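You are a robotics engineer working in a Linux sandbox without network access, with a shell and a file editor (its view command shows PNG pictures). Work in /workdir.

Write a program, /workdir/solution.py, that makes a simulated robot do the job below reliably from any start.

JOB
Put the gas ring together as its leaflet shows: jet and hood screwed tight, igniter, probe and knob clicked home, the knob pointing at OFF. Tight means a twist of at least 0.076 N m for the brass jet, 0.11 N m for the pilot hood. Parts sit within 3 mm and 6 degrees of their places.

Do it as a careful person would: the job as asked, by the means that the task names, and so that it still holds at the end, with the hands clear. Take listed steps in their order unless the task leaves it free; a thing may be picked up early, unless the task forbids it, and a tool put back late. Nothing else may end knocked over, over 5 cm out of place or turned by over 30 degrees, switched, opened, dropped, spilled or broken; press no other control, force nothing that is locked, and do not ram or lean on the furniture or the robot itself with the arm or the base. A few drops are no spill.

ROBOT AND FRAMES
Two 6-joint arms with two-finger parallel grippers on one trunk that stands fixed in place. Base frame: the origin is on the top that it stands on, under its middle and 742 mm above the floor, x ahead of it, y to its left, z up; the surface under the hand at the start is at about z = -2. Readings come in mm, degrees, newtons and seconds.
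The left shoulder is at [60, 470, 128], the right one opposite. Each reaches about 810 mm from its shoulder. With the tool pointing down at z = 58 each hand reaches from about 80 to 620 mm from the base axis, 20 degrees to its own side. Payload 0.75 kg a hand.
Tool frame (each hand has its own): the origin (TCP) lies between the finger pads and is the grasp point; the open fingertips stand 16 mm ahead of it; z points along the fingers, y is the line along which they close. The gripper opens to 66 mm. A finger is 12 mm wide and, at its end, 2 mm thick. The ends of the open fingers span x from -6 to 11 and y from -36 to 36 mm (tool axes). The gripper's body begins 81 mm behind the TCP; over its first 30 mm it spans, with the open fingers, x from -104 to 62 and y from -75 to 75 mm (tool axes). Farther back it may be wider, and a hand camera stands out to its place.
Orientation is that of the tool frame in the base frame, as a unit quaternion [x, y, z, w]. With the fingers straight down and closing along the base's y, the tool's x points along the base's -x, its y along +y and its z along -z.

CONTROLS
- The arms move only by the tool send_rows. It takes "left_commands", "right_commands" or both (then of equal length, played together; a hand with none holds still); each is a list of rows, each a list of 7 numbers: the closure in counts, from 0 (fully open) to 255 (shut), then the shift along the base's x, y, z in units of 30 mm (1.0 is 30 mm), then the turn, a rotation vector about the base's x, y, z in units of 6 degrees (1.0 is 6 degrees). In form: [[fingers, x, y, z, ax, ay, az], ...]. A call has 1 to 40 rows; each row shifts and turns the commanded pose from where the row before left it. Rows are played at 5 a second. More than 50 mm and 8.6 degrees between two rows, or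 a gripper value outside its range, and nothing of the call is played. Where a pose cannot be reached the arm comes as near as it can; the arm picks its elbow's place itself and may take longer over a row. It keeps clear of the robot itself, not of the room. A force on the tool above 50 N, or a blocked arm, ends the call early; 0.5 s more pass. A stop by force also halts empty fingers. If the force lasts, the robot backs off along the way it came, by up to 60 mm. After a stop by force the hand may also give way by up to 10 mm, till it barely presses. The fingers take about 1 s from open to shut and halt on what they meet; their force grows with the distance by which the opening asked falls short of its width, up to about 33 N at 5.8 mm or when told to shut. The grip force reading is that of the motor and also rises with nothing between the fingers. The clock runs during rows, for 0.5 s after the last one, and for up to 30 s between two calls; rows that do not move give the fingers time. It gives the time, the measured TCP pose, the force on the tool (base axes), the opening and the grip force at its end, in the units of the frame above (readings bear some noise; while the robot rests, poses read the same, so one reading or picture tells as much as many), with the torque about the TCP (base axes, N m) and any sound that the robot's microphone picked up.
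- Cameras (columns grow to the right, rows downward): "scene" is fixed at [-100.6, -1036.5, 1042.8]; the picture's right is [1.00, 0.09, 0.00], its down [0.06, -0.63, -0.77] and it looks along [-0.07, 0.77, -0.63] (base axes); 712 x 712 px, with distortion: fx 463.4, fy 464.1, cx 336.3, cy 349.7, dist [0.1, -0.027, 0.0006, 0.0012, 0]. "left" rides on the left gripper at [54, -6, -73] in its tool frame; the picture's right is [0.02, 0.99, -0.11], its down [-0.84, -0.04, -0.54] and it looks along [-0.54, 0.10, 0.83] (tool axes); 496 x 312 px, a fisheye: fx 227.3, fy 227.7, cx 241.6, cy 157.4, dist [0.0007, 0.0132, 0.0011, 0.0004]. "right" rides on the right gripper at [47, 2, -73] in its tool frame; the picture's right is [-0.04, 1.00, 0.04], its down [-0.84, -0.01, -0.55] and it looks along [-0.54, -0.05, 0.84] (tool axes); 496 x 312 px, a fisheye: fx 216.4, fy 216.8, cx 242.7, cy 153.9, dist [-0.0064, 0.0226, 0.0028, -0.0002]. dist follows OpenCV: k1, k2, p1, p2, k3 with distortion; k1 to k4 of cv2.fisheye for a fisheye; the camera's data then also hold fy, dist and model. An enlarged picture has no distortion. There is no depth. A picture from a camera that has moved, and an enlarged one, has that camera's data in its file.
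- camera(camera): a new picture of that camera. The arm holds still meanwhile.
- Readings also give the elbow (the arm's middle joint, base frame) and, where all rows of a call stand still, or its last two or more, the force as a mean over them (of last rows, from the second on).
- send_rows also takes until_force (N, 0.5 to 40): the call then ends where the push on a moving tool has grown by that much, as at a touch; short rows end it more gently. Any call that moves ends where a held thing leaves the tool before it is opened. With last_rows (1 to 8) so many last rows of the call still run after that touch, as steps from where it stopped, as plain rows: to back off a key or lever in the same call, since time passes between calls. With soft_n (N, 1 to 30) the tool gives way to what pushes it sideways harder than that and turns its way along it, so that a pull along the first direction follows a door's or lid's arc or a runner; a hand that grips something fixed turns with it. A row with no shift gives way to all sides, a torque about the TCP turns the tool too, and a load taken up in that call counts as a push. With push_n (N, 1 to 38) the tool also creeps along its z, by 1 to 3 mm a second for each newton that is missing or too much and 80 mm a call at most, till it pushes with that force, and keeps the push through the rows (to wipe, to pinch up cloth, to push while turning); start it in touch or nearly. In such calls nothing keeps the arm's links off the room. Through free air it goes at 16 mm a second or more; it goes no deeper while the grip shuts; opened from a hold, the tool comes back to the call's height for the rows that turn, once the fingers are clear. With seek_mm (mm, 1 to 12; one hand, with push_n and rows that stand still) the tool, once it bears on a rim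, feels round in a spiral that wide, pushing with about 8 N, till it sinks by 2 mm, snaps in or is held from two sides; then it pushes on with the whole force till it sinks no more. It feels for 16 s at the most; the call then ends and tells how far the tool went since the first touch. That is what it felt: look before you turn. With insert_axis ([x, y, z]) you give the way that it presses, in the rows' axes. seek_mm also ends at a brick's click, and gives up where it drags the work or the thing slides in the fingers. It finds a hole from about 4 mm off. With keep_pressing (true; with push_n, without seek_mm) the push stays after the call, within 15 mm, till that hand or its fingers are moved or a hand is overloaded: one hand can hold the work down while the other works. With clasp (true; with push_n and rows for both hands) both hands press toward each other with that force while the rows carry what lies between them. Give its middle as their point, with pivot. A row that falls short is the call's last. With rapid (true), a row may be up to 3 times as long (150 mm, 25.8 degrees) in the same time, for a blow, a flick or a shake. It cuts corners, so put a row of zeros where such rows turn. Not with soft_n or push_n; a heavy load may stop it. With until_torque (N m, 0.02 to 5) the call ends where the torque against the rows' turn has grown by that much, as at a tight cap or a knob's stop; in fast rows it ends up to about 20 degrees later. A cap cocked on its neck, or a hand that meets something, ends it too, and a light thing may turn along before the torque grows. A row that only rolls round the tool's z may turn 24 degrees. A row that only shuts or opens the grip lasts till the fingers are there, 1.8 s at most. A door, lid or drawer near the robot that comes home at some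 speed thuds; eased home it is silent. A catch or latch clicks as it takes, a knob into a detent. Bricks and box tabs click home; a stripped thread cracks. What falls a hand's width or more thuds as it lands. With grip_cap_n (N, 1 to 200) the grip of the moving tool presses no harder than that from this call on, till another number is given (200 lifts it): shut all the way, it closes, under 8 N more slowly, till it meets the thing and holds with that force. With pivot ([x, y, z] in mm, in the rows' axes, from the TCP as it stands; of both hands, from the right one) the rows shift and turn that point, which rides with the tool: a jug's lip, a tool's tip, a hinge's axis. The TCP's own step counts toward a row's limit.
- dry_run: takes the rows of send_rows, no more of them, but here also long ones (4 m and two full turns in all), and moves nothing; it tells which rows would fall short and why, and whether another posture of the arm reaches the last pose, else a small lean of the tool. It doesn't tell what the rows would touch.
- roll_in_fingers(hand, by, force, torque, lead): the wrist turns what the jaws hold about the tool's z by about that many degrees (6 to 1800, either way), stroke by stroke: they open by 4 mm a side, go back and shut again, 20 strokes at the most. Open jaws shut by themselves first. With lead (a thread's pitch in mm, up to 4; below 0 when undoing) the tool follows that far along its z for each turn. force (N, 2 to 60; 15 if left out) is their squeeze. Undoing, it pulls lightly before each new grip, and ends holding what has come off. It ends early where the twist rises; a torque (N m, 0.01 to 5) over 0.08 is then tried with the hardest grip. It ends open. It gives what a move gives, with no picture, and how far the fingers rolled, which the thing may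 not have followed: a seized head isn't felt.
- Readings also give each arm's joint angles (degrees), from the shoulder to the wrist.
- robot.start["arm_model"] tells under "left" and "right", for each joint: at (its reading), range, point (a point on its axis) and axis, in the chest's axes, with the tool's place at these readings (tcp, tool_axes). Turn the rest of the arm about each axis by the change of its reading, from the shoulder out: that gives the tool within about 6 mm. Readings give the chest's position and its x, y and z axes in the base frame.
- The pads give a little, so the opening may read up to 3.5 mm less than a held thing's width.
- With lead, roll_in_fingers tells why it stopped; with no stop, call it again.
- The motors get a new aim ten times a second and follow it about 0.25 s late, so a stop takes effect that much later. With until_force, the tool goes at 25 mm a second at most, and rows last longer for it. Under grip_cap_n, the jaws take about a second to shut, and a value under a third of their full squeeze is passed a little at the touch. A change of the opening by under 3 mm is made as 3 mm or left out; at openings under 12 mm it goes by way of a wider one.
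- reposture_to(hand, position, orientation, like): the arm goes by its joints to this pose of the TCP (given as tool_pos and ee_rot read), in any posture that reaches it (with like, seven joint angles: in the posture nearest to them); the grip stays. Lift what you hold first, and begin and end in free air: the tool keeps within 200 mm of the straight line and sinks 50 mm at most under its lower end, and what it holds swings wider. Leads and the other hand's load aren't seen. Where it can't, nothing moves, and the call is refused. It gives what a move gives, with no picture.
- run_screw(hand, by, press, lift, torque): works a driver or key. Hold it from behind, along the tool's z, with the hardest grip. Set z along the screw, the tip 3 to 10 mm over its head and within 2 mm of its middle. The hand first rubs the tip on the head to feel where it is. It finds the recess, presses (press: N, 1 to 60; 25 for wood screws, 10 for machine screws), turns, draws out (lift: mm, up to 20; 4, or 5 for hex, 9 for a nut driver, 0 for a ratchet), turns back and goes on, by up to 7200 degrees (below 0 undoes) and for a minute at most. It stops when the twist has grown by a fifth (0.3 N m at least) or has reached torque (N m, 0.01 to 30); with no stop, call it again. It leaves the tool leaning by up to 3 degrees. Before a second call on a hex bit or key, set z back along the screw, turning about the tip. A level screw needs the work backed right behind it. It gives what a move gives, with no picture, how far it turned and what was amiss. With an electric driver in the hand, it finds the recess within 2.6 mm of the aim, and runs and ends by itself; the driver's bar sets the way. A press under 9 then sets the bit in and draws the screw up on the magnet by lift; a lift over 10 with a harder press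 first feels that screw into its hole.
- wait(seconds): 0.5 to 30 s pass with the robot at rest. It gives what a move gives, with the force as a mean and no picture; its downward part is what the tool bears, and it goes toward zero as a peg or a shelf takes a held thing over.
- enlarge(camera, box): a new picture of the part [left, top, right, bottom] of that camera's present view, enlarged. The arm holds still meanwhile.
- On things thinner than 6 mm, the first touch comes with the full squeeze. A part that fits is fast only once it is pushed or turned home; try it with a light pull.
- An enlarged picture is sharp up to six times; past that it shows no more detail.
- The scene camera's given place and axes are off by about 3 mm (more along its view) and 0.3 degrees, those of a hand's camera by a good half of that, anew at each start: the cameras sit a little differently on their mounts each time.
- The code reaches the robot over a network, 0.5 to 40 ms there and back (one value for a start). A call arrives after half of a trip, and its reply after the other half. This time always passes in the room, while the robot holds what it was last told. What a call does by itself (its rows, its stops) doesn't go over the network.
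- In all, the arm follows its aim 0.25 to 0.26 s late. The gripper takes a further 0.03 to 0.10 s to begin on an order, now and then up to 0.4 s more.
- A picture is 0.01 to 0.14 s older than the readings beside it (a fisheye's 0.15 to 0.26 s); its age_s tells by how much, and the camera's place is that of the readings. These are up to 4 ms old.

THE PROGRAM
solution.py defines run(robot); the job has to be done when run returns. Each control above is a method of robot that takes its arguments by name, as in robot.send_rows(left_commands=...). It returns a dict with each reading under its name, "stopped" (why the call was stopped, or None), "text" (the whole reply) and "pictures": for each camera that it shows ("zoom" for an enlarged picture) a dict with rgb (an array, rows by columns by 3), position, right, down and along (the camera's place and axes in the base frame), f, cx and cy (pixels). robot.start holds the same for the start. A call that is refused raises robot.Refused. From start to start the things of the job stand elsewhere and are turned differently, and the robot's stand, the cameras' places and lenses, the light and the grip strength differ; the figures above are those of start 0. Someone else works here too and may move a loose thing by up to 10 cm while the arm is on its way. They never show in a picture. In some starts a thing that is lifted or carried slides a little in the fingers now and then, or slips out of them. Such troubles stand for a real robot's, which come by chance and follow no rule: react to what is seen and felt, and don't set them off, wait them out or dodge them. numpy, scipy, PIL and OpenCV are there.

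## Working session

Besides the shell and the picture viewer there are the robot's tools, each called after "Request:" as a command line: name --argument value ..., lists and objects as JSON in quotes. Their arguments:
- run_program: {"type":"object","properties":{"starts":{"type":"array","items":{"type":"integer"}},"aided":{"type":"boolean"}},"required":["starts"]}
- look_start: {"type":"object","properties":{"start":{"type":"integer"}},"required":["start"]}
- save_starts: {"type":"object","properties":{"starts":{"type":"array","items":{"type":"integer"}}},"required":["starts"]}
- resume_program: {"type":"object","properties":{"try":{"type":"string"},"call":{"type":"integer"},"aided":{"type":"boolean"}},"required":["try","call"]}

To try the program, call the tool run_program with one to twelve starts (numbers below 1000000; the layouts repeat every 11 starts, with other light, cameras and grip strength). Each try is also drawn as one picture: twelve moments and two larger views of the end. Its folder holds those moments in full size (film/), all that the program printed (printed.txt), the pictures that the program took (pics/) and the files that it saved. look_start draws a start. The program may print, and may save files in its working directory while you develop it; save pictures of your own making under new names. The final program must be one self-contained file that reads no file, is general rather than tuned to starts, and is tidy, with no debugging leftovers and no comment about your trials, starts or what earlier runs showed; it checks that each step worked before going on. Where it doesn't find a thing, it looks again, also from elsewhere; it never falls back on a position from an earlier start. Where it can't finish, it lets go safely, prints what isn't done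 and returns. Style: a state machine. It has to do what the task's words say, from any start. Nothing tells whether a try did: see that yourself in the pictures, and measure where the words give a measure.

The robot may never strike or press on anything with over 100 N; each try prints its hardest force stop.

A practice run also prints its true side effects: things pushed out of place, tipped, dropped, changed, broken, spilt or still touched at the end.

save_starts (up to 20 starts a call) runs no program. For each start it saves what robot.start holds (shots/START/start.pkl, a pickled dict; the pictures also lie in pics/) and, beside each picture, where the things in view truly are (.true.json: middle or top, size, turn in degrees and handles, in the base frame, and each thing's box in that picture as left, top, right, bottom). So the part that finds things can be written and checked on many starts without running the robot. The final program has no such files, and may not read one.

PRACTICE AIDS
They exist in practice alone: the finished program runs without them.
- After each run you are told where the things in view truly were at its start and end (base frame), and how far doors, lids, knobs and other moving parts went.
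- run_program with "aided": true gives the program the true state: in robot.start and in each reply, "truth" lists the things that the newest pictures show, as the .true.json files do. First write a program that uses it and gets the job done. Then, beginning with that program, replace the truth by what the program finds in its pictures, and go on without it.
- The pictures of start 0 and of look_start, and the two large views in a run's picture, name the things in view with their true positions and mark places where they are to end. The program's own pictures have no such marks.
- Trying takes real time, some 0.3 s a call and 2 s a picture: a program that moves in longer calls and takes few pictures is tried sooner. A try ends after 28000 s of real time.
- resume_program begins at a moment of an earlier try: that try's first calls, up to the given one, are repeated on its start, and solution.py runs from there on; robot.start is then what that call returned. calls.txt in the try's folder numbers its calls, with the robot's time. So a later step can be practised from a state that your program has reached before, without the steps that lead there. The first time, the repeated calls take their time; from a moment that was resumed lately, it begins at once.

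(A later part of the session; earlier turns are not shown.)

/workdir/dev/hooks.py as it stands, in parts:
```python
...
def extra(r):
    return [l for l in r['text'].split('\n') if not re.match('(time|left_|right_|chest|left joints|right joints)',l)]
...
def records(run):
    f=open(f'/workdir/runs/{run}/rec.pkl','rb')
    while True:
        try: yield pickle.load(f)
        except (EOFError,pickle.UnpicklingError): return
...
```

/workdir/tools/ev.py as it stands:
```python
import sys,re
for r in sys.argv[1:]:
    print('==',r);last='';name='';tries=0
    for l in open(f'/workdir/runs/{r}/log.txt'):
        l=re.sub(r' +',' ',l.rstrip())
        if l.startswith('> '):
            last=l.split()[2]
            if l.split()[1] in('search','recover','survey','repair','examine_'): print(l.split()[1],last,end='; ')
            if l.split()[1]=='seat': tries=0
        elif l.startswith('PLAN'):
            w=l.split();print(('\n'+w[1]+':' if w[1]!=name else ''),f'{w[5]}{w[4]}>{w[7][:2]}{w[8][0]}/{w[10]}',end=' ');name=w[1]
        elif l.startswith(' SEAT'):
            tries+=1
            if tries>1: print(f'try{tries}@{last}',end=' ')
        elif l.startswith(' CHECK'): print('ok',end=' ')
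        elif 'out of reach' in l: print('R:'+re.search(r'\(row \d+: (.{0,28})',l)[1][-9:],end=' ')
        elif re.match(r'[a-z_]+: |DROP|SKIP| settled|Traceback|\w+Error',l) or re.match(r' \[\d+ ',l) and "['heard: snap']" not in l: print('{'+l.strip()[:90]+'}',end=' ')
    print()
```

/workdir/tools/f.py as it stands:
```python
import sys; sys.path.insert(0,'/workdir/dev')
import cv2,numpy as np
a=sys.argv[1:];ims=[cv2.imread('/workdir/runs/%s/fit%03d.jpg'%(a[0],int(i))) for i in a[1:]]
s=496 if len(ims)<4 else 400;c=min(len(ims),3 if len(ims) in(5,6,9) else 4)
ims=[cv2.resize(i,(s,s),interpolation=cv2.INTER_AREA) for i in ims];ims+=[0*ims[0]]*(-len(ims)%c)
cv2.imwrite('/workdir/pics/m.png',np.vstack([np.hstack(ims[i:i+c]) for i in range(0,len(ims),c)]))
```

```bash
cd /workdir && cat > dev/t19.py <<'E'
from hooks import *
run=sys.argv[1];a,b=int(sys.argv[2]),int(sys.argv[3]);side=sys.argv[4]
for i,(name,k,r) in enumerate(records(run)):
    if a<=i<=b and name!='enlarge':
        print(i,name,len(k.get(side+'_commands',[])),r['time'],np.array(r[side+'_tool_pos']),np.array(r[side+'_ft_force']),np.array(r[side+'_ft_torque']),r[side+'_width'],extra(r))
    if i>b: break
E
cd dev && python3 t19.py 036_start38 1215 1223 right; python3 t19.py 036_start38 1338 1354 right; cd ..; python3 tools/f.py 036_start38 139 140 141 142
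```

```text
1215 send_rows 1 1205.2 [ 462.  -154.8   71.7] [3.5 1.2 4.4] [-0.16  0.13  0.06] 8.4 []
1216 wait 0 1206.2 [ 462.  -154.8   71.7] [2.6 1.8 5.3] [-0.15  0.16  0.05] 8.4 []
1218 send_rows 1 1207.3 [ 460.3 -157.1   74.2] [ 4.7  4.  -7.6] [ 0.12  0.06 -0.01] 8.4 []
1219 send_rows 1 1208.0 [ 460.8 -155.8   79.5] [ 0.1  0.1 -9.9] [ 0.37 -0.22 -0.09] 8.4 []
1220 send_rows 1 1208.7 [ 461.5 -155.2   88.6] [-1.1 -0.6 -7.4] [ 0.09 -0.12 -0.01] 8.4 []
1221 send_rows 1 1209.5 [ 462.9 -154.3   95.3] [-0.1 -0.3 -6. ] [ 0.11 -0.14 -0.1 ] 8.4 []
1222 send_rows 15 1213.1 [242.8  85.2 174.4] [ -3.8 -14.6  -6.8] [0.07 0.01 0.03] 8.4 []
1223 send_rows 3 1214.2 [247.2  85.7 116.1] [ 6.4 21.3  1.8] [-0.21 -0.01  0.02] 8.4 []
1338 send_rows 1 1318.0 [ 414.6 -149.7   69.1] [1.7 1.2 3.1] [-0.11  0.18 -0.01] 8.4 []
1339 wait 0 1319.0 [ 414.6 -149.6   69.1] [1.9 0.7 4. ] [-0.13  0.19  0.01] 8.4 []
1341 send_rows 1 1319.8 [ 412.4 -150.8   71.5] [-3.1 -2.3 -7.9] [ 0.3  -0.13 -0.05] 8.4 []
1342 send_rows 1 1320.6 [ 412.4 -150.4   73.2] [-2.1 -2.2 -9.4] [ 0.27 -0.14 -0.05] 8.4 []
1343 send_rows 1 1321.3 [ 413.6 -150.2   77.7] [ -1.6  -0.8 -10.6] [ 0.14 -0.26 -0.07] 8.4 []
1344 send_rows 1 1322.0 [ 413.9 -150.2   82.6] [ 2.6  2.5 -9.9] [ 0.03 -0.23  0.  ] 8.4 []
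1345 send_rows 1 1322.8 [ 413.1 -150.9   88.4] [ 2.3  2.6 -9.7] [-0.05 -0.04  0.03] 8.4 []
1346 send_rows 1 1323.5 [ 413.9 -150.1   91.4] [  1.1   0.2 -12. ] [ 0.14 -0.32 -0.05] 8.4 []
1347 send_rows 15 1327.2 [241.6  78.8 161.3] [ -5.7 -21.  -12.2] [ 0.07 -0.17  0.04] 8.4 []
1348 send_rows 3 1328.4 [243.3  85.5 123.1] [1.6 7.1 5.9] [-0.27  0.12 -0.05] 8.4 []
1349 send_rows 3 1329.5 [253.3  77.8 121.7] [ 0.6 19.2  2.9] [-0.18  0.28  0.17] 8.4 []
1350 wait 0 1330.6 [253.8  77.2 121.7] [ 1.3 18.5  2.8] [-0.17  0.25  0.12] 8.4 []
1352 send_rows 2 1331.6 [252.6  78.8 129.1] [ -8.3 -24.5  -6. ] [0.02 0.   0.06] 8.4 []
1353 wait 0 1332.6 [252.3  79.  129. ] [ -8.  -23.6  -7.2] [0.03 0.01 0.04] 8.4 []
```

View /workdir/pics/m.png

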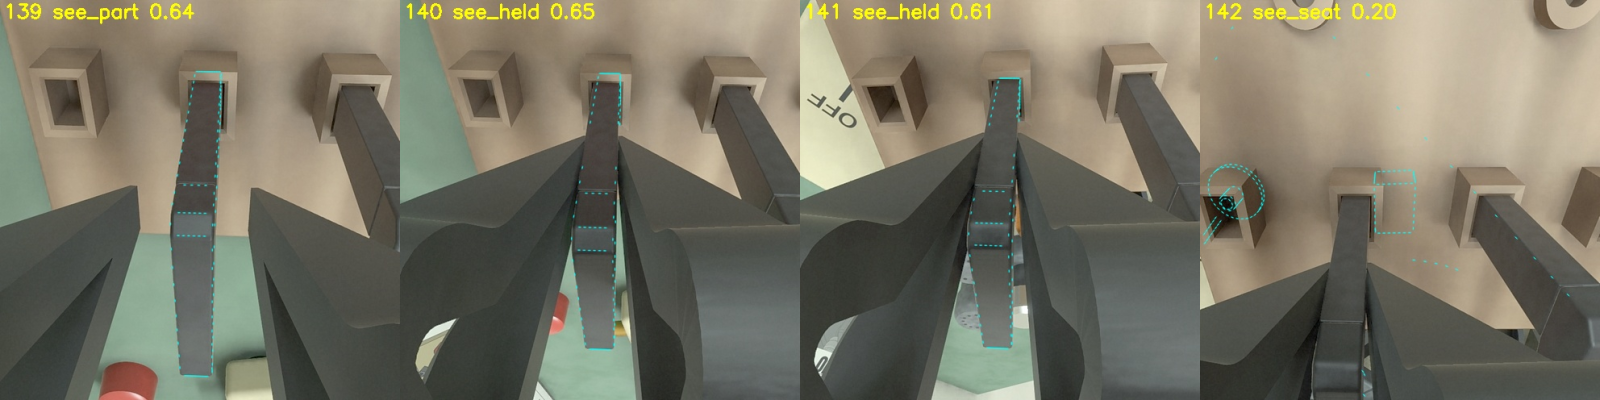

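```bash
cd /workdir && python3 tools/ev.py 036_start1013 036_start1015 036_start1019 | cut -c1-1500
```

```text
== 036_start1013
survey 0; 
jet: L0.4>0T/1  L0.9>0T/2  L0.8>0T/1  L0.9>0T/1  L0.9>0T/2 ok 
igniter: L4.6>1T/20 {DROP igniter 6 16 [245.73 -33.81 141.05]} {carry: dropped on purpose} recover 438; search 439; {settled igniter 0.63 [260.06 -84.47 -2.69] [ 0. 1. -0.] -1.1}  L19.4>1F/40  L0.0>1T/1 ok 
probe: R6.4>NoF/0 {DROP probe 5 14 [393.44 -62.11 144.39]} {carry: dropped on purpose} recover 591; search 592; {settled probe 0.64 [478.54 -88.37 7.14] [-0.12 0.98 -0.19] 7.0}  R40.1>NoF/13  R19.1>2F/40  L0.6>2T/3 ok 
collar: L1.5>3T/0 search 845; {settled collar 0.71 [354.91 651.28 14.33] [-0. 0. 1.] 2.6}  L1.5>3T/0 ok 
dish: L0.0>4T/0 {DROP dish 2 20 [270.43 488.98 95.86]} {carry: dropped on purpose} recover 966; search 969; {settled dish 0.62 [236.82 555.85 5.12] [ 0.01 -0.07 1. ] -3.6}  L0.2>4T/4 {[1036 send_rows] ['stopped in row 7 (left hand): the held thing left the tool; the command} {carry: the left arm was stopped: stopped in row 7 (left hand): the held thing left the too} recover 1036; search 1039; {settled dish 0.72 [252.74 515. 4.87] [-0. 0. 1.] 0.7}  L0.0>4T/0 ok 
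cross: L0.5>5T/1 {DROP cross 4 21 [524.02 567.63 147.07]} {carry: dropped on purpose} recover 1162; search 1163; {settled cross 0.63 [500.07 560.44 20.09] [0. 0. 1.] 5.4}  L0.4>5T/0 ok 
head: L3.0>9T/0 ok  L0.4>8T/0 ok  L0.4>7T/0 ok  L0.4>6T/0 {DROP head 4 32 [441.86 375.44 125.4 ]} {carry: dropped on purpose} recover 1428; search 1429; {settled head 0.69 [491.22 417.32 1.8 ] [0. 0. 1.] 0.0}  L0.8>6T/0 ok 
hood: L0.4>10T/0  L0.8>10T/1  L0.8>10T/1  L0.8>10T/1  L0.8>10T/1 ok 
support: L5.0>11T/12 ok  L5.7>12T/12 ok  L7.9>13T/20 ok  L11.9>14T/40 ok 
knob: L0.0>15T/0 {DROP knob 6 34 [391.36 227.49 80.47]} {carry: dropped on purpose} recover 1996; search 1997; {settled knob 0.75 [399.76 237.01 3.11] [0.01 0. 1. ] 0.8}  L0.0>15T/0 ok 
== 036_start1015
survey 0; 
jet: L0.4>0T/0 {DROP jet 3 10 [181.08 -15.61 87.49]} {carry: dropped on purpose} recover 214; search 215; {settled jet 0.67 [153.8 -5.74 2.38] [-0. 1. 0.01] -1.5}  R28.5>NoF/1  R19.4>0F/40  L0.8>0T/1  L0.9>0T/2  L0.9>0T/1  L0.9>0T/2 ok 
igniter: R2.8>1T/20 ok 
probe: R6.8>NoF/0 {DROP probe 5 14 [ 369.43 -101.14 140.41]} {carry: dropped on purpose} recover 596; search 597; {settled probe 0.67 [ 409.52 -137.4 30.55] [0. 0. 1.] 8.0}  R6.8>NoF/0  L0.4>2T/0 ok 
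collar: L3.0>3T/0 {DROP collar 5 28 [477.91 520.24 156.1 ]} {[815 send_rows] ['heard: thud']} {carry: dropped on purpose} recover 816; search 817; {settled collar 0.64 [419.15 555.84 14.18] [-0.01 1. 0.01] 1.3}  L11.9>3T/39 ok 
dish: L0.0>4T/0 ok 
cross: L0.4>5T/1 ok 
head: L1.5>9T/1 {DROP head 2 40 [109.94 -70.89 95.16]} {carry: dropped on purpose} recover 1080; search 1081; {settled head 0.69 [106.85 -74.05 3.4 ] [0.01 0. 1. ] -0.7}  L1.5>9T/1 ok  L0.4>7T/1 {DROP head 4 13 [410.88 247.44 140.22]} {carry: dropped on purpose} recover 1203; search 1204; {settled head 0.66 [426.22 239.29 4.72] [ 0. -0.02 -1. ] 0.5}  L1.3>7T/9 ok  L2.4>6T/10 {DROP head 3 18 [108.52 -72.1 115.95]} {carry: dropped on purpose} recover 1321; search 1322; {settled head 0.71 [ -18.95 -161.98 3.56] [ 0.02 0.01 -1. ] -0.7}  R28.7>NoF/39 {[1390 send_rows] ['stopped in row 6 (right hand): the held thing left the tool; the comman} {carry: the right arm was stopped: stopped in row 6 (right hand): the held thing left the t} recover 1390; search 1391; {settled head 0.61 [ -11.88 -130.75 3.56] [ 0. 0.02 -1. ] -0.7}  R28.8>NoF/39  L9.9>6T/40 ok  L29.3>NoF/49  L10.1>8T/40 ok 
hood: L1.6>10T/1  L0.8>10T/1  L0.8>10T/0  L0.8>10T/1  L0.8>10T/0 ok 
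support: R7.1>12F/2  L0.0>11T/0 ok  R5.8>12F/2  L0.0>14T/0 try2@2067 try3@2067 try4@2067 try5@2067 ok  R21.2>12F/2  R3.0>13T/10 ok  R0.9>12T/5 {DROP support 4 14 [304.94 -54.48 136.59]} {carry: dropped on purpose} recover 2362; search 2363; survey 2507; survey 2728; survey 2941; {SKIP: {'support'}} 
knob: L0.0>15T/0  L0.0>15T/0 ok 
== 036_start1019
survey 0; 
jet: R6.4>NoF/0 search 181; {settled jet 0.7 [ 108.4 -203.16 3.29] [ 0.01 -0.02 1. ] -0.5}  R6.5>NoF/2 {DROP jet 2 7 [ 113.76 -156.62 41.6 ]} {carry: dropped on purpose} recover 338; search 339; {settled jet 0.73 [ 113.45 -235.2 3.08] [-0. 0.01 -1. ] -0.5}  R39.6>NoF/50  L19.1>0F/40  L0.8>0T/1  L0.9>0T/2  L0.9>0T/2  L0.9>0T/2 ok 
igniter: R6.0>NoF/0 {DROP igniter 3 12 [ 323.99 -223.11 143.7 ]} {carry: dropped on purpose} recover 662; search 663; {settled igniter 0.59 [ 333.57 -362.92 2.09] [ 0.26 0.97 -0. ] 0.1}  R21.8>NoF/40  L0.0>1T/0 ok 
probe: R6.1>2T/20 try2@828  L0.6>2T/2 ok 
collar: L2.5>3T/10 {DROP collar 2 36 [411.24 456.01 115.3 ]} {carry: dropped on purpose} recover 963; search 964; {settled collar 0.74 [402.99 442.38 16.56] [-0. 0. 1.] 1.6}  L2.5>3T/10 ok 
dish: L0.0>4T/0 {DROP dish 5 11 [251.83 272.39 145.63]} {[1101 send_rows] ['heard: thud']} {carry: dropped on purpose} recover 1102; search 1105; survey 1150; {settled dish 0.7 [246.88 402.52 7.7 ] [-0. -0. 1.] 0.1}  L0.0>4T/0 ok 
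cross: L0.5>5T/1 {DROP cross 2 14 [475.6 387.73 111.33]} {carry: dropped on purpose} recover 1352; search 1353; {settled cross 0.64 [458.65 386.38 21.53] [-0. 0. 1.] 3.5}  L0.4>5T/0 ok 
head: L1.3>9T/9 ok  L0.4>6T/0 ok  L0.8>8T/0 ok  R6.4>NoF/1 {DROP head 4 9 [ 138.93 -161.2 52.91]} {carry: dropped on purpose} recover 1633; search 1634; {settled head 0.5 [ 95.55 -298.76 4.85] [ 0.01 0. -1. ] -0.4}  R37.6>NoF/40  L13.8>7T/39 ok 
hood: R7.5>NoF/0 {DROP hood 6 16 [ 420.37 -149.84 131.08]} {[1793 send_rows] ['heard: thud']} {carry: dropped on purpose} recover 1794; search 1795; {settled hood 0.55 [ 452.3 -294.28 8.86] [0. 1. 0.01] 1.3} {plan: no way is left to get the hood to its seat} {SKIP: {'hood'}} 
support: R8.9>14F/8 {DROP support 6 18 [402.17 -99.08 165.94]} {carry: dropped on purpose} recover 1913; search 1914; {settled support 0.68 [ 435.17 -106.49 8.14] [ 0.01 -1. 0. ] 7.2}  R7.9>14F/9  L0.0>13T/0 ok  R9.0>14F/9  L0.0>12T/0 ok  R8.0>11T/49 {DROP support 3 14 [ 304.32 -121.74 131.96]} {carry: dropped on purpose} recover 2235; search 2236; survey 2381; survey 2576;  L15.9>11T/40 ok survey 2837; survey 3051; survey 3287; {SKIP: {'support'}} 
knob: R1.0>15T/10 ok 
```

```bash
cd /workdir && cat src/f_scene.py
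```

```text
# --------------------------------------------------------------- the scene

# A step of the leaflet: the part, the part that carries it, and its seat on that one.
Step = namedtuple("Step", "name base seat")
STEPS = [
    Step("jet", "body", shift(z=DECK + 14.78)),
    Step("igniter", "body", shift(-BUSH, -BUSH, DECK + 7.6)),
    Step("probe", "body", shift(BUSH, -BUSH, DECK + 7.6)),
    Step("collar", "body", shift(z=DECK + 5.7)),
    Step("dish", "body", shift(z=DECK)),
    Step("cross", "collar", shift(z=31.4)),
    *[Step("head", "cross", shift(*peg)) for peg in circle(PEG, 16.74, 4)],
    Step("hood", "cross", shift(z=32.6)),
    *[Step("support", "body", socket) for socket in SOCKETS],
    Step("knob", "body", shift(*SPINDLE, DECK + 3.64) @ rz(90)),
]
Misfit = namedtuple("Misfit", "aside high tilt_deg turn_deg")
LARGEST_FIRST = ("dish", "cross", "collar", "support", "knob", "probe", "igniter", "head", "hood", "jet")
RACKED = {"support": BOARD, "igniter": 8.8, "probe": 8.8}  # how high their feet stand in the rack
FOUND = 0.45  # the least score of a part that counts as seen
SURE = 0.57  # a part with a lower score gets a closer look


def post(centre, radius, height):
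    return np.vstack([circle(radius, 0, 16, centre), circle(radius, height, 16, centre)])


# The robot's own camera mast, shoulders and foot plates.
FIXTURES = Shape(post((0, 0), 24, 900), post((0, 0), 46, 40),
                 *[post((60, y), 72, 170) for y in (-470, 470)],
                 *[box((-200, 165), (y - 108, y + 108), (0, 24)) for y in (-470, 470)])


def grounds_at(height):
    """The colours round a part that lies that high: table, rack or body, dish."""
    return [colour for colour, lowest in ((TABLE, -np.inf), (CREAM, 4), (grey(-3, 0), DECK + 4)) if height > lowest]


class Part:
    """A loose part: where it lies, how well it was seen, and which grasps of each arm have failed on it."""

    def __init__(self, kind, pose, score=1.0, tumbled=False):
        self.kind, self.pose, self.score = kind, pose, score
        self.tumbled = tumbled  # how it lies is yet to be seen from near
        self.examined = False
        self.seat = None  # the step in whose seat it has been left
        self.fast = False  # screwed tight or clicked home
        self.penalties = np.zeros((2, len(kind.grasps)))

    @property
    def middle(self):
        return apply(self.pose, [self.kind.shape.middle])[0]

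    @property
    def bottom(self):
        return apply(self.pose, self.kind.shape.corners)[:, 2].min()


class Scene:
    """The body, the parts that are mounted on it, the loose parts and a chart of all else."""

    def __init__(self):
        self.body = None
        self.mounted = {}  # index of a step: pose of its part on the part that carries it
        self.loose = []
        self.strays = {}  # by name, the last part that got lost and may have tumbled
        self.ruled_out = []  # places where a close look showed no such part
        self.holders = []  # the solids in which the rack holds its parts
        self.chart = Terrain.uncharted()
        self.set_scale(1.0)

    def set_scale(self, scale):
        self.scale, self.kinds, self.body_shape = scale, make_kinds(scale), body_shape().scaled(scale)
        self.rebuild()

    def rebuild(self):
        self.assembly = self.body_shape.scaled(1)
        for shape, pose in map(self.piece, self.mounted):
            self.assembly.join(shape, inv(self.body) @ pose)

    @property
    def table(self):
        return self.body[2, 3]

    @property
    def centre(self):
        return apply(self.body, [self.body_shape.middle])[0]

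    @property
    def todo(self):
        return [i for i in range(len(STEPS)) if i not in self.mounted]

    def base_of(self, i):
        """The step whose part carries that of step i; None stands for the body."""
        return next((k for k in self.mounted if STEPS[k].name == STEPS[i].base), None)

    def piece(self, i):
        """The shape and pose of a mounted part or of the body."""
        if i is None:
            return self.body_shape, self.body
        return self.kinds[STEPS[i].name].shape, self.piece(self.base_of(i))[1] @ self.mounted[i]

    def group(self, i):
        """A mounted part with what it carries, or the body alone: its shape and pose, and the other pieces."""
        carried = [k for k in self.mounted if i is not None and self.base_of(k) == i]
        shape, pose = self.piece(i)
        shape = shape.scaled(1)
        for other, T in map(self.piece, carried):
            shape.join(other, inv(pose) @ T)
        return shape, pose, [self.piece(k) for k in self.mounted if k != i and k not in carried]

    def put(self, i, pose):
        """Note where a mounted part or the body is; what it carries goes along."""
        if i is None:
            self.body = level(pose)
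        else:
            self.mounted[i] = inv(self.piece(self.base_of(i))[1]) @ level(pose)
            self.rebuild()

    def unmount(self, i):
        """Count a mounted part as loose again, and give it."""
        part = Part(self.kinds[STEPS[i].name], self.piece(i)[1])
        part.seat = i
        self.loose.append(part)
        del self.mounted[i]
        self.rebuild()
        return part

    def seat_of(self, i):
        seat = STEPS[i].seat.copy()
        seat[:3, 3] *= self.scale
        return self.piece(self.base_of(i))[1] @ seat

    def misfit(self, i, pose):
        """How a pose differs from the seat of step i."""
        kind = self.kinds[STEPS[i].name]
        error = log(inv(kind.nearest(self.seat_of(i), pose)) @ pose)
        return Misfit(norm(error[:2]), error[2], norm(error[3:5]) / DEG, 0.0 if kind.round else error[5] / DEG)

    def parts(self, name):
        return [part for part in self.loose if part.kind.name == name]

    def lacking(self, name):
        return sum(STEPS[i].name == name for i in self.todo) - len(self.parts(name))

    @property
    def incomplete(self):
        return any(self.lacking(name) > 0 for name in self.kinds)

    def screens(self, without=None):
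        return [(self.assembly, self.body)] + [(p.kind.shape, p.pose) for p in self.loose if p is not without]

    def hulls(self, without=None):
        return [apply(pose, hull) for shape, pose in self.screens(without) for hull in shape.hulls] + self.holders

    def terrain(self, without=None):
        if self.body is None:
            return Terrain(self.chart, FIXTURES.hulls)
        ground = self.table if without is None else without.bottom
        floor = min(self.table, ground)
        return Terrain(self.chart + floor, [hull + floor * UP for hull in FIXTURES.hulls] + self.hulls(without), ground)

    def vacant(self, part):
        """Whether nothing else is known to be at a part's place."""
        core = apply(part.pose, part.kind.core)
        if self.strays and self.chart[tuple(Terrain.cells(part.middle))] > core[:, 2].max() - self.table + 28:
            return False
        return (all(norm(part.middle - place) > 15 for place in self.ruled_out)
                and all(shape.holds(apply(inv(T), core), 1).mean() <= 0.2 for shape, T in self.screens() + [(FIXTURES, WORLD)]))

    def sightings(self, name, pictures, patches, height, tumbled):
        """What may be lacking parts of one name at one height, upright or tumbled."""
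        kind, wanted = self.kinds[name], self.lacking(name)
        return [Part(kind, pose, score, tumbled) for rest in kind.rests[:None if tumbled else 1] if wanted > 0
                for score, pose in detect(kind, pictures, patches + height * self.scale * UP, kind.attitudes(rest),
                                          grounds_at(height), 0.65 if tumbled else 0.3, self.screens(), 10 + 6 * wanted)]

    def admit(self, parts, least):
        for part in sorted(parts, key=SCORE, reverse=True):
            if part.score > least and self.lacking(part.kind.name) > 0 and self.vacant(part):
                print("   found", part.kind.name, round(part.score, 2), part.middle, part.pose[2, :3], part.tumbled)  #DBG
                self.loose.append(part)
                stray = self.strays.get(part.kind.name)
                if stray and norm(stray.middle - part.middle) < 10:
                    part.penalties = stray.penalties

    def take_stock(self, pictures):
        """Look for the parts that are not accounted for: first as they usually stand, then in any way."""
        patches = box(range(-36, 700, 48), self.centre[1] + np.arange(-624, 625, 48), (self.table,))
        bare = [all(p.share(TABLE, patch + 1.6 * PATCH) > 0.985 for p in best_pictures(pictures, patch + PATCH[::35], 2))
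                for patch in patches]
        patches = patches[~np.array(bare)]
        for name in LARGEST_FIRST:
            if name not in self.strays:
                self.admit(self.sightings(name, pictures, patches, RACKED.get(name, 0), False), FOUND)
        on_body = patches[self.body_shape.holds(apply(inv(self.body), patches), 24)]
        levels = (patches, 0), (patches, BOARD), (on_body, DECK), (on_body, DECK + 7)
        for name in LARGEST_FIRST:
            self.admit([part for level in levels for part in self.sightings(name, pictures, *level, True)], 0.33)

    def review(self, pictures):
        """Forget the loose parts that the pictures show not to be at their places."""
        for part in [part for part in self.loose if part.seat is None and not part.tumbled]:
            views = best_pictures(pictures, apply(part.pose, part.kind.shape.corners), 3)
            scores, _ = confirm(part.kind, part.pose, views, grounds_at(part.bottom - self.table),
                                0.65 if part.examined else 0.3, self.screens(part))
            print("   review", part.kind.name, round(part.score, 2), np.array(scores)) if scores else 0  #DBG
            if len(scores) > 1:
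                part.score = np.mean(sorted(scores)[-2:])
            if part.score < FOUND - 0.1 * part.examined:
                self.loose.remove(part)

    def settle(self, part, pictures):
        """Find from near pictures how a tumbled part lies, or that it is not there."""
        kind, place = part.kind, part.middle
        self.loose.remove(part)
        if pictures:
            part.score, part.pose = settle(kind, np.r_[place[:2], part.bottom], pictures, self.screens())
        part.tumbled = False
        if any(picture.share(kind.colour, apply(part.pose, kind.core)) > 0.2 for picture in pictures):
            self.admit([part], FOUND)
        if part not in self.loose:
            self.ruled_out.append(place)
        print("   settled", part.kind.name, round(part.score, 2), part.middle, part.pose[2, :3], round(part.bottom - self.table, 1))  #DBG

    def draw_chart(self, pictures):
        """Place the rack by the parts that stand in it, and chart all that has no model."""
        racked = [part for part in self.loose if part.kind.name in RACKED and part.pose[2, 2] > 0.95]
        if len(racked) >= len(self.holders):
            self.holders = [apply(level(part.pose), box((-10, 10), (-9, 9), (0, part.kind.depth))) for part in racked]
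        self.chart = Terrain.carve(pictures, self.table, self.hulls(), self.holders)
```

```bash
cd /workdir && cat src/c_vision.py
```

```text
# ------------------------------------------------------------------ vision

# score: the share of a shape's visible edges that the picture bears out; samples: how many points those edges have.
Fit = namedtuple("Fit", "pose score samples information")
SCORE = attrgetter("score")


def spread(pose, shifts, degrees, frame=None):
    """Covariance, in a thing's own axes, of its errors along and about the axes of a frame (upright by default)."""
    T = inv(pose) @ (shift(*pose[:3, 3]) if frame is None else frame)
    A = np.kron(np.eye(2), T[:3, :3])
    A[:3, 3:] = np.cross(T[:3, 3], T[:3, :3].T).T
    A *= np.r_[shifts, np.multiply(degrees, DEG)]
    return A @ A.T


def camera_pose(data):
    T = shift(*data["position"])
    T[:3, :3] = Rotation.from_matrix(np.c_[data["right"], data["down"], data["along"]]).as_matrix()
    return T


class Picture:
    """An enlarged (pinhole) picture of a hand camera."""

    def __init__(self, data, arm):
        self.arm, self.camera_read = arm, camera_pose(data)
        self.f, self.centre = data["f"], np.array([data["cx"], data["cy"]])
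        self.rgb = data["rgb"]
        self.fingers = finger_shape(arm.width)
        self.update()

    def smooth(self):
        return cv2.GaussianBlur(self.rgb.astype(np.float32) + 25, (0, 0), 0.8)

    def update(self):
        """Take the camera's pose from the arm's present calibration."""
        arm = self.arm
        self.tool = arm.tool_at(solve(arm.shoulder, self.camera_read @ inv(arm.given_mount)))
        self.camera = self.tool @ arm.mount
        self.view = inv(self.camera)

    def project(self, points):
        X = apply(self.view, points)
        return self.f * X[..., :2] / np.maximum(X[..., 2:], 1e-3) + self.centre

    def shows(self, points, screens=()):
        """Which points lie in the picture and are hidden neither by the fingers nor by a (shape, pose) screen."""
        pixels = self.project(points)
        shown = (pixels > 3).all(1) & (pixels < np.array(self.rgb.shape[1::-1]) - 4).all(1)
        for shape, pose in [(self.fingers, self.tool), *screens]:
            back = inv(pose)
            shown[shown] = ~shape.hides((back @ self.camera)[:3, 3], apply(back, points[shown]), 0.4)
        return shown

    def samples(self, shape, pose, screens=()):
        """The visible edge points of a shape, their pixels and their normals in the picture."""
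        eye = (inv(pose) @ self.camera)[:3, 3]
        points, directions, seen = shape.outline(eye)
        pixels = self.project(apply(pose, points))
        tangents = self.project(apply(pose, points + 0.01 * directions)) - pixels
        length = norm(tangents, axis=1)
        seen &= length * norm(points - eye, axis=1) > 0.002 * self.f
        seen[seen] = ~shape.hides(eye, points[seen], -0.08)
        seen[seen] = self.shows(apply(pose, points[seen]), screens)
        return points[seen], pixels[seen], tangents[seen, ::-1] * (-1, 1) / length[seen, None]

    def edges_near(self, pixels, normals, reach):
        """Offsets and strengths of the picture's edges along each normal."""
        steps = np.arange(-reach - 2, reach + 3)
        smooth, colour = self.smooth(), 0
        for aside in range(-2, 3):
            at = (pixels + aside * normals[:, ::-1] * (1, -1))[:, None] + steps[:, None] * normals[:, None]
            colour += cv2.remap(smooth, at.astype(np.float32), None, cv2.INTER_LINEAR, borderMode=cv2.BORDER_REPLICATE)
        contrast = norm(np.log(colour[:, 3:-1] / colour[:, 1:-3]), axis=2)
        slope = norm(colour[:, 2:] - colour[:, :-2], axis=2)
        a, b, c = slope[:, :-2], slope[:, 1:-1], slope[:, 2:]
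        peak = (b > a) & (b >= c) & (contrast > 0.05)
        offsets = steps[2:-2] + np.where(peak, 0.5 * (a - c) / np.minimum(a - 2 * b + c, -1e-9), 0)
        return offsets, peak * contrast ** 2 / (contrast ** 2 + 0.15 ** 2)

    def fit(self, shape, prior, covariance, start=None, screens=(), reach=12):
        """Draw a shape's edges onto the picture's, by soft matches that are narrowed step by step."""
        pose, pull = prior if start is None else start, inv(covariance)
        stages = ((reach, reach / np.array([2, 2, 3, 3, 4])), (6, (2.5, 2, 1.5, 1.5, 1.2)), (3, (1, 0.9, 0.8, 0.8)))
        for span, sigmas in stages:
            points, pixels, normals = self.samples(shape, pose, screens)
            if len(points) < 8:
                return Fit(prior, 0.0, 0, pull)
            offsets, strength = self.edges_near(pixels, normals, span)
            for sigma in sigmas:
                gaps = offsets - ((self.project(apply(pose, points)) - pixels) * normals).sum(1, keepdims=True)
                match = strength * np.exp(-0.5 * (gaps / sigma) ** 2)
                total = match.sum(1) + 1e-9
                weight = total / (total + 0.15)
                T = self.view @ pose
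                X = apply(T, points)
                slope = (np.c_[normals, -(normals * X[:, :2]).sum(1) / X[:, 2]] * self.f / X[:, 2:]) @ T[:3, :3]
                J = np.c_[slope, np.cross(points, slope)] / sigma
                information = J.T @ (J * weight[:, None]) + pull
                push = J.T @ (weight * (match * gaps).sum(1) / total / sigma) - pull @ log(inv(prior) @ pose)
                pose = pose @ exp(np.linalg.solve(information, push))
        return Fit(pose, weight.sum() / (len(weight) + 4), len(weight), information)

    CELL = 3

    @cached_property
    def edge_maps(self):
        """Coarse maps of edge strength for twelve directions."""
        gx, gy = (cv2.Sobel(np.log(self.smooth()), cv2.CV_32F, i, 1 - i) / 4 for i in (1, 0))
        a, b, power = (gx * gx - gy * gy).sum(2), 2 * (gx * gy).sum(2), (gx * gx + gy * gy).sum(2) + 1e-9
        maps = []
        for k in np.arange(12, dtype=np.float32) * np.pi / 6:
            edge = np.maximum((a * np.cos(k) + b * np.sin(k)) / power, 0) ** 3 * power / (power + 0.12 ** 2)
            edge = cv2.dilate(edge, np.ones((self.CELL, self.CELL)))[::self.CELL, ::self.CELL]
            maps.append(cv2.GaussianBlur(edge, (0, 0), 0.7))
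        return np.array(maps)

    @cached_property
    def tints(self):
        """Coarse maps of log(red / green), log(blue / green) and log(green)."""
        levels = np.log(cv2.GaussianBlur(self.rgb.astype(np.float32) + 10, (0, 0), 1.3))[::self.CELL, ::self.CELL]
        return np.dstack([levels[..., ::2] - levels[..., 1:2], levels[..., 1]])

    def cells(self, points):
        """Rows and columns of points in the coarse maps."""
        pixels = np.clip(np.round(self.project(points) / self.CELL), 0, np.array(self.tints.shape[1::-1]) - 1).astype(int)
        return pixels[..., 1], pixels[..., 0]

    @cached_property
    def clear(self):
        """A coarse map of where neither a finger nor the picture's border is."""
        mask = np.zeros(self.tints.shape[:2], np.uint8)
        mask[1:-1, 1:-1] = 1
        for hull in self.fingers.hulls:
            corners = np.clip(self.project(apply(self.tool, hull[:12])) / self.CELL, -9000, 9000)
            cv2.fillConvexPoly(mask, cv2.convexHull(corners.astype(np.int32)), 0)
        return mask > 0

    def share(self, colour, points):
        """How many of the points (..., n, 3) have that colour."""
        at = self.cells(points)
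        tints = self.tints[at] - self.arm.table_tint
        return (((tints > colour[0]) & (tints < colour[1])).all(-1) & self.clear[at]).mean(-1)

    def halo(self, points, margin=4.0):
        """Points just outside the outline that these points have in the picture."""
        ray = points.mean(0) - self.camera[:3, 3]
        ways = np.cross(ray, circle(1, 0, 14) @ self.camera[:3, :3].T)
        ways /= norm(ways, axis=1, keepdims=True)
        return points[(points @ ways.T).argmax(0)] + margin * ways

    def vote(self, shape, pose, shifts, screens=()):
        """The best of these shifts of a shape by its outline: (score, pose)."""
        points, _, normals = self.samples(shape, shift(*shifts.mean(0)) @ pose, screens)
        some = slice(None, None, len(points) // 150 + 1)
        directions = np.round(np.arctan2(normals[some, 1], normals[some, 0]) * 12 / np.pi).astype(int) % 12
        at = self.cells(apply(pose, points[some]) + shifts[:, None])
        votes = (self.edge_maps[directions, *at] * self.clear[at]).sum(1) / (len(directions) + 10)
        return votes.max(), shift(*shifts[votes.argmax()]) @ pose

    def search(self, shape, poses, reach_mm, screens=()):
        """Slide a shape's outlines over the picture; gives (score, pose) for each pose, the best first."""
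        r = min(int(reach_mm * self.f / norm((poses[0] - self.camera)[:3, 3]) / self.CELL) + 1, 90)
        maps = np.pad(self.edge_maps, ((0, 0), (r, r + 1), (r, r + 1)))
        found = []
        for pose in poses:
            _, pixels, normals = self.samples(shape, pose, screens)
            votes = np.zeros((2 * r + 1, 2 * r + 1), np.float32)
            directions = np.round(np.arctan2(normals[:, 1], normals[:, 0]) * 12 / np.pi).astype(int) % 12
            for (x, y), k in zip(np.round(pixels / self.CELL).astype(int), directions):
                votes += maps[k, y:y + 2 * r + 1, x:x + 2 * r + 1]
            step = (np.array(np.unravel_index(votes.argmax(), votes.shape))[::-1] - r) * self.CELL
            depth = apply(self.view @ pose, [shape.middle])[0, 2]
            found.append((votes.max() / (len(pixels) + 10), shift(*self.camera[:3, :2] @ step * depth / self.f) @ pose))
        return sorted(found, key=lambda item: -item[0])

    def match(self, kind, guesses, reach_mm, shifts, degrees, frame=None, screens=()):
        """The best fit of a part near some guesses, of which the first is the likeliest."""
        poses = [guess @ spin for guess in guesses for spin in kind.spins]
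        first = self.search(kind.marked, poses[:len(kind.spins)], reach_mm, screens)[:2]
        others = self.search(kind.marked, poses[len(kind.spins):], reach_mm, screens)[:3] if len(guesses) > 1 else []
        fits = []
        for k, (_, start) in enumerate(first + others):
            prior = min(poses, key=lambda pose: norm(pose[:3, :3] - start[:3, :3]))
            fit = self.fit(kind.marked, prior, spread(prior, shifts, degrees, frame), start, screens, 9)
            fits.append((fit.score + 0.03 * (k < len(first)), fit))
        best = max(fits, key=lambda item: item[0])[1]
        if kind.round:
            spin = inv(best.pose) @ guesses[0]
            best = best._replace(pose=best.pose @ turn(2, np.arctan2(spin[1, 0] - spin[0, 1], spin[0, 0] + spin[1, 1])))
        return best

    def detail(self, points):
        """Pixels per mm on some points; 0 where the picture does not show them."""
        X = apply(self.view, points).mean(0)
        return (self.clear[self.cells(points)].mean() > 0.7) * self.f / np.sqrt(norm(X) * abs(X[2]))


def table_tint(pictures):
    """The table is the greenest large thing in view."""
    tints = np.vstack([picture.tints[picture.clear] for picture in pictures])
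    rough = np.median(tints[tints[:, 0] < np.percentile(tints[:, 0], 20)], axis=0)
    return np.median(tints[abs(tints - rough)[:, :2].max(1) < 0.06], axis=0)


def best_pictures(pictures, points, count):
    """The pictures that show some points best, each from another place."""
    rays = [picture.camera[:3, 3] - points.mean(0) for picture in pictures]
    merits = [picture.detail(points) * np.sqrt(abs(ray[2]) / norm(ray)) for picture, ray in zip(pictures, rays)]
    chosen = []
    for i in np.argsort(merits)[::-1]:
        if merits[i] > max(0.5, 0.45 * max(merits)) and all(norm(rays[i] - rays[k]) > 20 for k in chosen):
            chosen.append(i)
    return [pictures[i] for i in chosen[:count]]


def locate(picture, shape, guess, reach_mm):
    """Fit a large shape whose pose is known only roughly."""
    poses = [guess @ rz(a) @ shift(z=z) for a in range(-9, 10, 3) for z in (-14, 0, 14)]
    starts = [pose for _, pose in picture.search(shape, poses, reach_mm)[:3]]
    for _ in range(2):
        best = max((picture.fit(shape, T, spread(T, [20] * 3, [8] * 3)) for T in starts), key=SCORE)
        starts = [best.pose]
    return best


def find_body(shape, pictures):
    """The best fit of the body, a bright cream box on the green table, in pictures of uncalibrated cameras."""
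    deck = box(np.linspace(-86, 152, 8), (-86, -48, 48, 86), (DECK,))
    around = np.vstack([box((-120, 185), (-85, -30, 30, 85), (15,)), box((-85, -25, 32, 90, 150), (-120, 120), (15,))])
    headings, guesses = rz(range(0, 180, 10)), []
    for picture in pictures:
        grid = box(range(40, 620, 15), picture.tool[1, 3] + np.arange(-450, 451, 15), (0,))
        merits = np.array([sum(picture.share(colour, apply(T, points) + grid[:, None])
                               for colour, points in ((CREAM, deck), (BRIGHT, deck), (TABLE, around))) for T in headings])
        for _ in range(2):
            i, k = np.unravel_index(merits.argmax(), merits.shape)
            guesses.append((merits.max(), picture, shift(*grid[k]) @ headings[i]))
            merits[:, norm(grid - grid[k], axis=1) < 70] = 0
    best = Fit(WORLD, 0.0, 0, None)
    for _, picture, pose in sorted(guesses, key=lambda guess: -guess[0])[:12]:
        middle = pose @ shift(32.6)
        fit = max((locate(picture, shape, T, 50) for T in middle @ rz([-10, 10, 170, 190]) @ shift(-32.6)), key=SCORE)
        fit = max((locate(picture, shape, T, 8) for T in fit.pose @ rz([0, 90, 180, 270])), key=SCORE)
        near = norm((fit.pose - picture.camera)[:3, 3]) < 520 and fit.pose[2, 2] > 0.97
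        print("   guess", np.array([_, fit.score, near]), fit.pose[:3, 3])  #DBG
        best = max(best, fit, key=SCORE) if near else best
        if best.score > 0.68:
            break
    return best


PATCH = box(range(-24, 24, 2), range(-24, 24, 2), (0,))


def candidates(kind, pictures, patches, attitudes, grounds, tinted):
    """Places on some patches with the colour and outline of a part: (votes, pose, picture), the best first.

    tinted is the share of the part that may be off its colour, as metal is where it mirrors the table.
    """
    hits = []
    for patch in patches:
        for picture in best_pictures(pictures, patch + PATCH[::35] + kind.shape.middle * UP, 3):
            if not picture.share(kind.colour, apply(shift(*patch) @ attitudes[0], kind.core) + PATCH[::5, None]).any():
                continue
            for pose in shift(*patch) @ attitudes:
                shifts = PATCH[picture.share(kind.colour, apply(pose, kind.core) + PATCH[:, None]) + tinted > 0.85]
                halos = picture.halo(apply(pose, kind.shape.corners)) + shifts[:, None]
                shifts = shifts[sum(picture.share(colour, halos) for colour in grounds) > 0.25]
                if len(shifts):
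                    hits.append((*picture.vote(kind.shape, pose, shifts), picture))
    return sorted(hits, key=lambda hit: -hit[0])


def confirm(kind, pose, pictures, grounds, tinted, screens):
    """Try a part's pose on those pictures in which nothing hides it; gives their scores and a better pose."""
    scores = []
    for picture in pictures:
        if picture.shows(apply(pose, kind.core), screens).mean() < 0.6:
            continue
        start = picture.search(kind.shape, [pose], 5, screens)[0][1]
        fit = picture.fit(kind.shape, pose, spread(pose, (5, 5, 0.5), (0.5, 0.5, 5)), start, screens, 6)
        pose = fit.pose if fit.score > 0.4 else pose
        halo = picture.halo(apply(fit.pose, kind.shape.corners))
        scores.append(fit.score * min(1, tinted + picture.share(kind.colour, apply(fit.pose, kind.core)))
                      * min(1, 0.55 + 0.6 * sum(picture.share(colour, halo) for colour in grounds)))
    return scores, pose


def detect(kind, pictures, patches, attitudes, grounds, tinted, screens, tries):
    """Look for a kind of part that lies on surfaces of some colours; gives (score, pose) for each place."""
    found, tried = [], []
    for _, pose, picture in candidates(kind, pictures, patches, attitudes, grounds, tinted):
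        fresh = sum(norm(pose[:3, 3] - other) < 14 for other in tried) < 2
        if len(found) < tries and fresh and picture.shows(apply(pose, kind.core), screens).mean() > 0.6:
            tried.append(pose[:3, 3])
            views = [picture, *best_pictures(pictures, apply(pose, kind.shape.corners), 3)[::-1]]
            scores, pose = confirm(kind, pose, views, grounds, tinted, screens)
            found.append((sum(scores) / max(len(scores), 2.2), pose))
    return found


def settle(kind, place, pictures, screens):
    """Find how a part lies near a place on the ground, level or leaning, from near pictures: (score, pose)."""
    leans = [exp([0, 0, 0, *axis]) for ring in range(1 + int(kind.shape.radius / 25))
             for axis in circle(15 * DEG * ring, 0, max(6 * ring, 1))]
    options = []
    for rest, first in itertools.product(kind.rests, range(len(pictures))):
        poses = (np.array(leans)[:, None] @ kind.attitudes(rest)).reshape(-1, 4, 4)
        poses[:, :3, 3] += place - apply(poses, kind.shape.corners).min(1) * UP
        for _, pose in pictures[first].search(kind.shape, poses, 16, screens)[:2]:
            record = []
            for k in range(2 * len(pictures)):
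                fit = pictures[(first + k) % len(pictures)].match(kind, [pose], 9 - k, [6 - k] * 3, [8 - k] * 3, screens=screens)
                jump = norm(apply(fit.pose - pose, kind.core), axis=1).mean()  # small where the pictures agree
                record.append((fit.score / (1 + (jump / 6) ** 3), fit.samples))
                pose = fit.pose if fit.score > 0.3 else pose
            scores, samples = np.transpose(record[len(pictures):])
            options.append(((scores - 0.35) @ samples, scores @ samples / (samples.sum() + 10), pose))
    return max(options, key=lambda option: option[0])[1:]
```

```bash
cd /workdir && python3 tools/ev.py 036_start31 036_start32 036_start34 036_start35 036_start37 | cut -c1-700; awk '/> search 2363/{c=1} /> survey 2728/{c=0} c' runs/036_start1015/log.txt | sed 's/  */ /g; s/\(#[0-9]*\)\{3,\}/#../' | cut -c1-160 | head -70
```

```text
== 036_start31
survey 0; 
jet: L0.4>0T/1  L0.9>0T/3  L0.9>0T/2  L0.9>0T/2 ok 
igniter: R6.0>NoF/0  L0.0>1T/0 ok 
probe: R8.0>NoF/10  L0.4>2T/1 ok 
collar: L3.8>3T/10 search 565; {settled collar 0.74 [102.57 295.7 15.98] [-0. 0. 1.] 0.9}  L1.5>3T/0 ok 
dish: L0.0>4T/0 ok 
cross: L0.4>5T/0 ok 
head: L1.5>9T/0 ok  L0.4>6T/0 ok  L1.6>8T/10 ok  L2.9>7T/20 ok 
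hood: L1.5>10T/1  L0.8>10T/0  L0.8>10T/1 ok 
support: R7.4>11F/9  L0.0>14T/0 try2@1242 ok  R7.4>11F/9  L0.0>13T/0 ok  R10.2>12T/41 ok  R1.4>11T/12 ok 
knob: L1.0>15T/10  L1.0>15T/10 ok 
== 036_start32
survey 0; 
jet: L0.4>0T/1  L0.9>0T/2  L0.9>0T/2  L0.9>0T/2 ok 
igniter: R6.0>NoF/0  L0.0>1T/1 ok 
probe: R6.7>2T/20 ok 
collar: L2.8>3T/9 ok 
dish: L0.0>4T/0 ok 
cross: L0.4>5T/1 ok 
head: L1.5>9T/0 ok  L0.4>6T/0 ok  L0.4>8T/0 ok  L1.3>7T/10 ok 
hood: R6.4>NoF/0  L0.4>10T/1  L0.8>10T/1  L0.8>10T/0  L0.8>10T/0 ok 
support: R6.5>14F/10  L0.0>13T/0 ok  R6.5>14F/10  L0.0>12T/0 ok  R11.4>11T/41 ok  R1.1>14T/10 ok 
knob: R4.1>15T/20 ok 
== 036_start34
survey 0; 
jet: L0.4>0T/0  L0.9>0T/2  L0.9>0T/1  L0.8>0T/0  L0.9>0T/2 ok 
igniter: L4.6>1T/20 ok 
probe: R6.4>NoF/0  L0.4>2T/0 ok 
collar: L2.7>3T/10 ok 
dish: L0.0>4T/0 ok 
cross: L0.5>5T/1 ok 
head: L4.1>9T/9 search 727; {settled head 0.63 [288.12 264.17 1.37] [0. 0. 1.] 0.2}  L4.2>9T/9 ok  L0.4>8T/0 ok  L0.4>7T/1 ok  L0.8>6T/0 ok 
hood: L0.5>10T/1  L0.8>10T/1  L0.8>10T/0  L0.8>10T/0  L0.8>10T/1 ok 
support: L5.0>11T/12 ok  L5.1>12T/12 ok  L6.6>13T/20  L9.3>13T/35 ok  L11.1>14T/31  L12.1>14T/41  L10.3>14T/32 ok 
knob: L0.0>15T/0 ok 
== 036_start35
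survey 0; 
jet: R1.6>0T/0  L0.9>0T/1  L0.9>0T/2  L0.9>0T/2 ok 
igniter: R0.1>1T/0 ok 
probe: R2.5>2T/10 ok 
collar: L1.5>3T/1 ok 
dish: L0.0>4T/0 ok 
cross: L0.4>5T/1 ok 
head: L1.5>9T/0 ok  L0.4>8T/0 ok  L0.4>7T/1 ok  L0.4>6T/1 ok 
hood: L6.5>10T/1  L0.4>10T/0  L0.8>10T/1  L0.8>10T/1 ok 
support: R6.4>12F/1  L0.0>11T/0 ok  R6.5>12F/2  L0.0>14T/0 ok  R1.5>12T/2 ok  R0.1>13T/3 ok 
knob: L0.0>15T/0  L0.0>15T/0 ok 
== 036_start37
survey 0; {settled support 0.53 [319.73 -79.05 50.66] [-0.09 -0. 1. ] 8.6} 
jet: L0.4>0T/0 {take: the fingers missed the jet}  L2.9>0T/0  L0.9>0T/2  L0.9>0T/2  L0.9>0T/2 ok 
igniter: R6.0>NoF/0  L0.0>1T/1 ok 
probe: R6.4>NoF/0  L0.4>2T/0 ok 
collar: L1.5>3T/1 ok 
dish: L0.0>4T/0 ok 
cross: L0.4>5T/1 ok 
head: L1.5>9T/0 ok  L0.4>6T/0 ok  L1.3>7T/10 ok  L4.5>8T/30 ok 
hood: L1.5>10T/1  L0.8>10T/1  L0.8>10T/1  L0.8>10T/0 ok 
support: L6.3>14T/10 ok  R6.5>11F/5  L0.0>13T/0 ok  R3.8>12T/8 ok  R1.0>11T/1 ok 
knob: R8.4>NoF/20  R8.3>NoF/20  L0.0>15T/1 ok 
> search 2363 2523.9 3862
> take_stock 2386 2544.9 3881
 found support 0.54 [242.34 92.89 80.88] [0.01 0.02 1. ] True
> examine 2386 2544.9 3948
#.. settled support 0.47 [267.65 85.45 72.35] [0.05 0.01 1. ] 33.2
> take_stock 2412 2612.8 4013
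 review knob 0.78 [0.79 0.76]
 found support 0.53 [292.88 170.36 39.19] [ 0.01 1. -0.01] True
> examine 2412 2612.8 4158
#.. settled support 0.34 [295.61 164.19 84.14] [-0.15 0.27 0.95] 40.9
> take_stock 2435 2661.9 4211
 review knob 0.77 [0.79 0.76]
 found support 0.44 [346.02 -55.79 39.46] [-0.02 0. 1. ] True
> examine 2435 2661.9 4400
#.. settled support 0.43 [360.77 -67. 14.47] [-0.05 0.93 -0.35] -2.2
> take_stock 2460 2716.2 4460
 review knob 0.77 [0.79 0.76]
 found support 0.53 [533.79 16.87 47.73] [ 0.02 -0.01 1. ] True
> examine 2460 2716.2 4662
#.. settled support 0.29 [551.18 19.25 39.65] [-0.03 0.62 0.79] 5.6
> take_stock 2483 2772.1 4722
 review knob 0.77 [0.79 0.78 0.76]
 found support 0.47 [ 457.39 -283.56 8.37] [ 0. -1. -0.01] True
> examine 2483 2772.1 4961
#.. settled support 0.26 [ 463.11 -295.02 19.39] [-0.04 0.94 -0.33] 3.9
> take_stock 2507 2821.7 5014
 review knob 0.78 [0.79 0.78 0.76]
 found support 0.42 [ 454.98 -443.65 44.72] [ 0.01 -0.01 1. ] True
> examine 2507 2821.7 5248
> examine 2507 2821.7 5248
> survey 2507 2821.7 5248
> take_stock 2612 2922.1 5335
 review knob 0.78 [0.79 0.79 0.76]
 found support 0.41 [ 454.98 -443.65 44.72] [ 0.01 -0.01 1. ] True
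> examine 2612 2922.1 5723
#.. settled support 0.23 [ 469.71 -436.35 50.01] [-0. 0.12 0.99] 9.8
> take_stock 2636 2970.1 5776
 review knob 0.79 [0.79 0.79 0.76]
 found support 0.38 [ 165.19 -456.47 47.32] [-0. -0.03 1. ] True
> examine 2636 2970.1 6198
#.. settled support 0.21 [ 180.6 -462.87 32.59] [-0. -0.51 0.86] -3.5
> take_stock 2658 3016.2 6255
 review knob 0.79 [0.79 0.79 0.76]
 found support 0.36 [224.25 147.24 79.02] [ 0.01 -0. 1. ] True
> examine 2658 3016.2 6686
#.. settled support 0.33 [229.12 147.02 68.82] [-0. 0.19 0.98] 28.8
> take_stock 2684 3082.6 6750
 review knob 0.79 [0.79 0.79 0.76]
 found support 0.38 [295.87 168.36 80.05] [-0.03 0.03 1. ] True
> examine 2684 3082.6 7180
#.. settled support 0.34 [281.24 171.31 67.72] [ 0.24 -0.22 0.95] 32.5
> take_stock 2706 3132.4 7235
 review knob 0.79 [0.76 0.79 0.79]
 found support 0.48 [264.45 177.12 80.25] [-0.02 -0. 1. ] True
> examine 2706 3132.4 7656
#.. settled support 0.56 [278.05 197.08 72.52] [ 0.04 -0.01 1. ] 33.2
> take_stock 2728 3180.9 7708
 review knob 0.79 [0.76 0.79 0.79]
 found support 0.34 [175.28 290.38 32.26] [-0.01 -1. -0.01] True
> examine 2728 3180.9 8161
> examine 2728 3180.9 8161
```

```bash
cd /workdir && cat dev/t7.py; grep -n "^236[0-9]\|^237[0-9]\|^238[0-9]" runs/036_start1015/calls.txt | cut -c1-110
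```

```text
import sys; sys.path.insert(0,'/workdir/dev')
from hooks import *
# usage: run n n n ... -> raw pictures of these calls (next enlarge at or after n)
ims=[]
args=sys.argv[1:]
while args:
    run=args.pop(0);ns=[]
    while args and args[0].isdigit(): ns.append(int(args.pop(0)))
    n0=states_of(run)[0]
    for i,(name,k,r) in enumerate(records(run)):
        if not ns: break
        if name=='enlarge' and n0+i>=ns[0]:
            ns.pop(0);im=np.ascontiguousarray((255*(r['pictures']['zoom']['rgb']/255)**.7).astype(np.uint8))
            cv2.putText(im,'%s %d'%(run[-4:],n0+i),(4,22),0,.7,(255,255,0),2);ims.append(im)
grid(ims,min(len(ims),3 if len(ims) in (5,6,9) else 4),size=400)
2360:2360 2519.8 s send_rows
2361:2361 2521.8 s send_rows
2362:2362 2522.8 s send_rows
2363:2363 2523.9 s send_rows
2364:2364 2527.1 s send_rows
2365:2365 2528.3 s send_rows
2366:2366 2529.3 s wait
2367:2367 2529.3 s enlarge
2368:2368 2529.3 s enlarge
2369:2369 2529.4 s enlarge
2370:2370 2529.4 s enlarge
2371:2371 2529.4 s enlarge
2372:2372 2534.4 s send_rows
2373:2373 2535.3 s send_rows
2374:2374 2536.4 s wait
2375:2375 2536.4 s enlarge
2376:2376 2536.4 s enlarge
2377:2377 2536.5 s enlarge
2378:2378 2536.5 s enlarge
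2379:2379 2536.5 s enlarge
2380:2380 2543.9 s send_rows
2381:2381 2544.9 s wait
2382:2382 2544.9 s enlarge
2383:2383 2545.0 s enlarge
2384:2384 2545.0 s enlarge
2385:2385 2545.0 s enlarge
2386:2386 2545.1 s enlarge
2387:2387 2582.4 s send_rows
2388:2388 2586.4 s send_rows
2389:2389 2587.4 s send_rows
```

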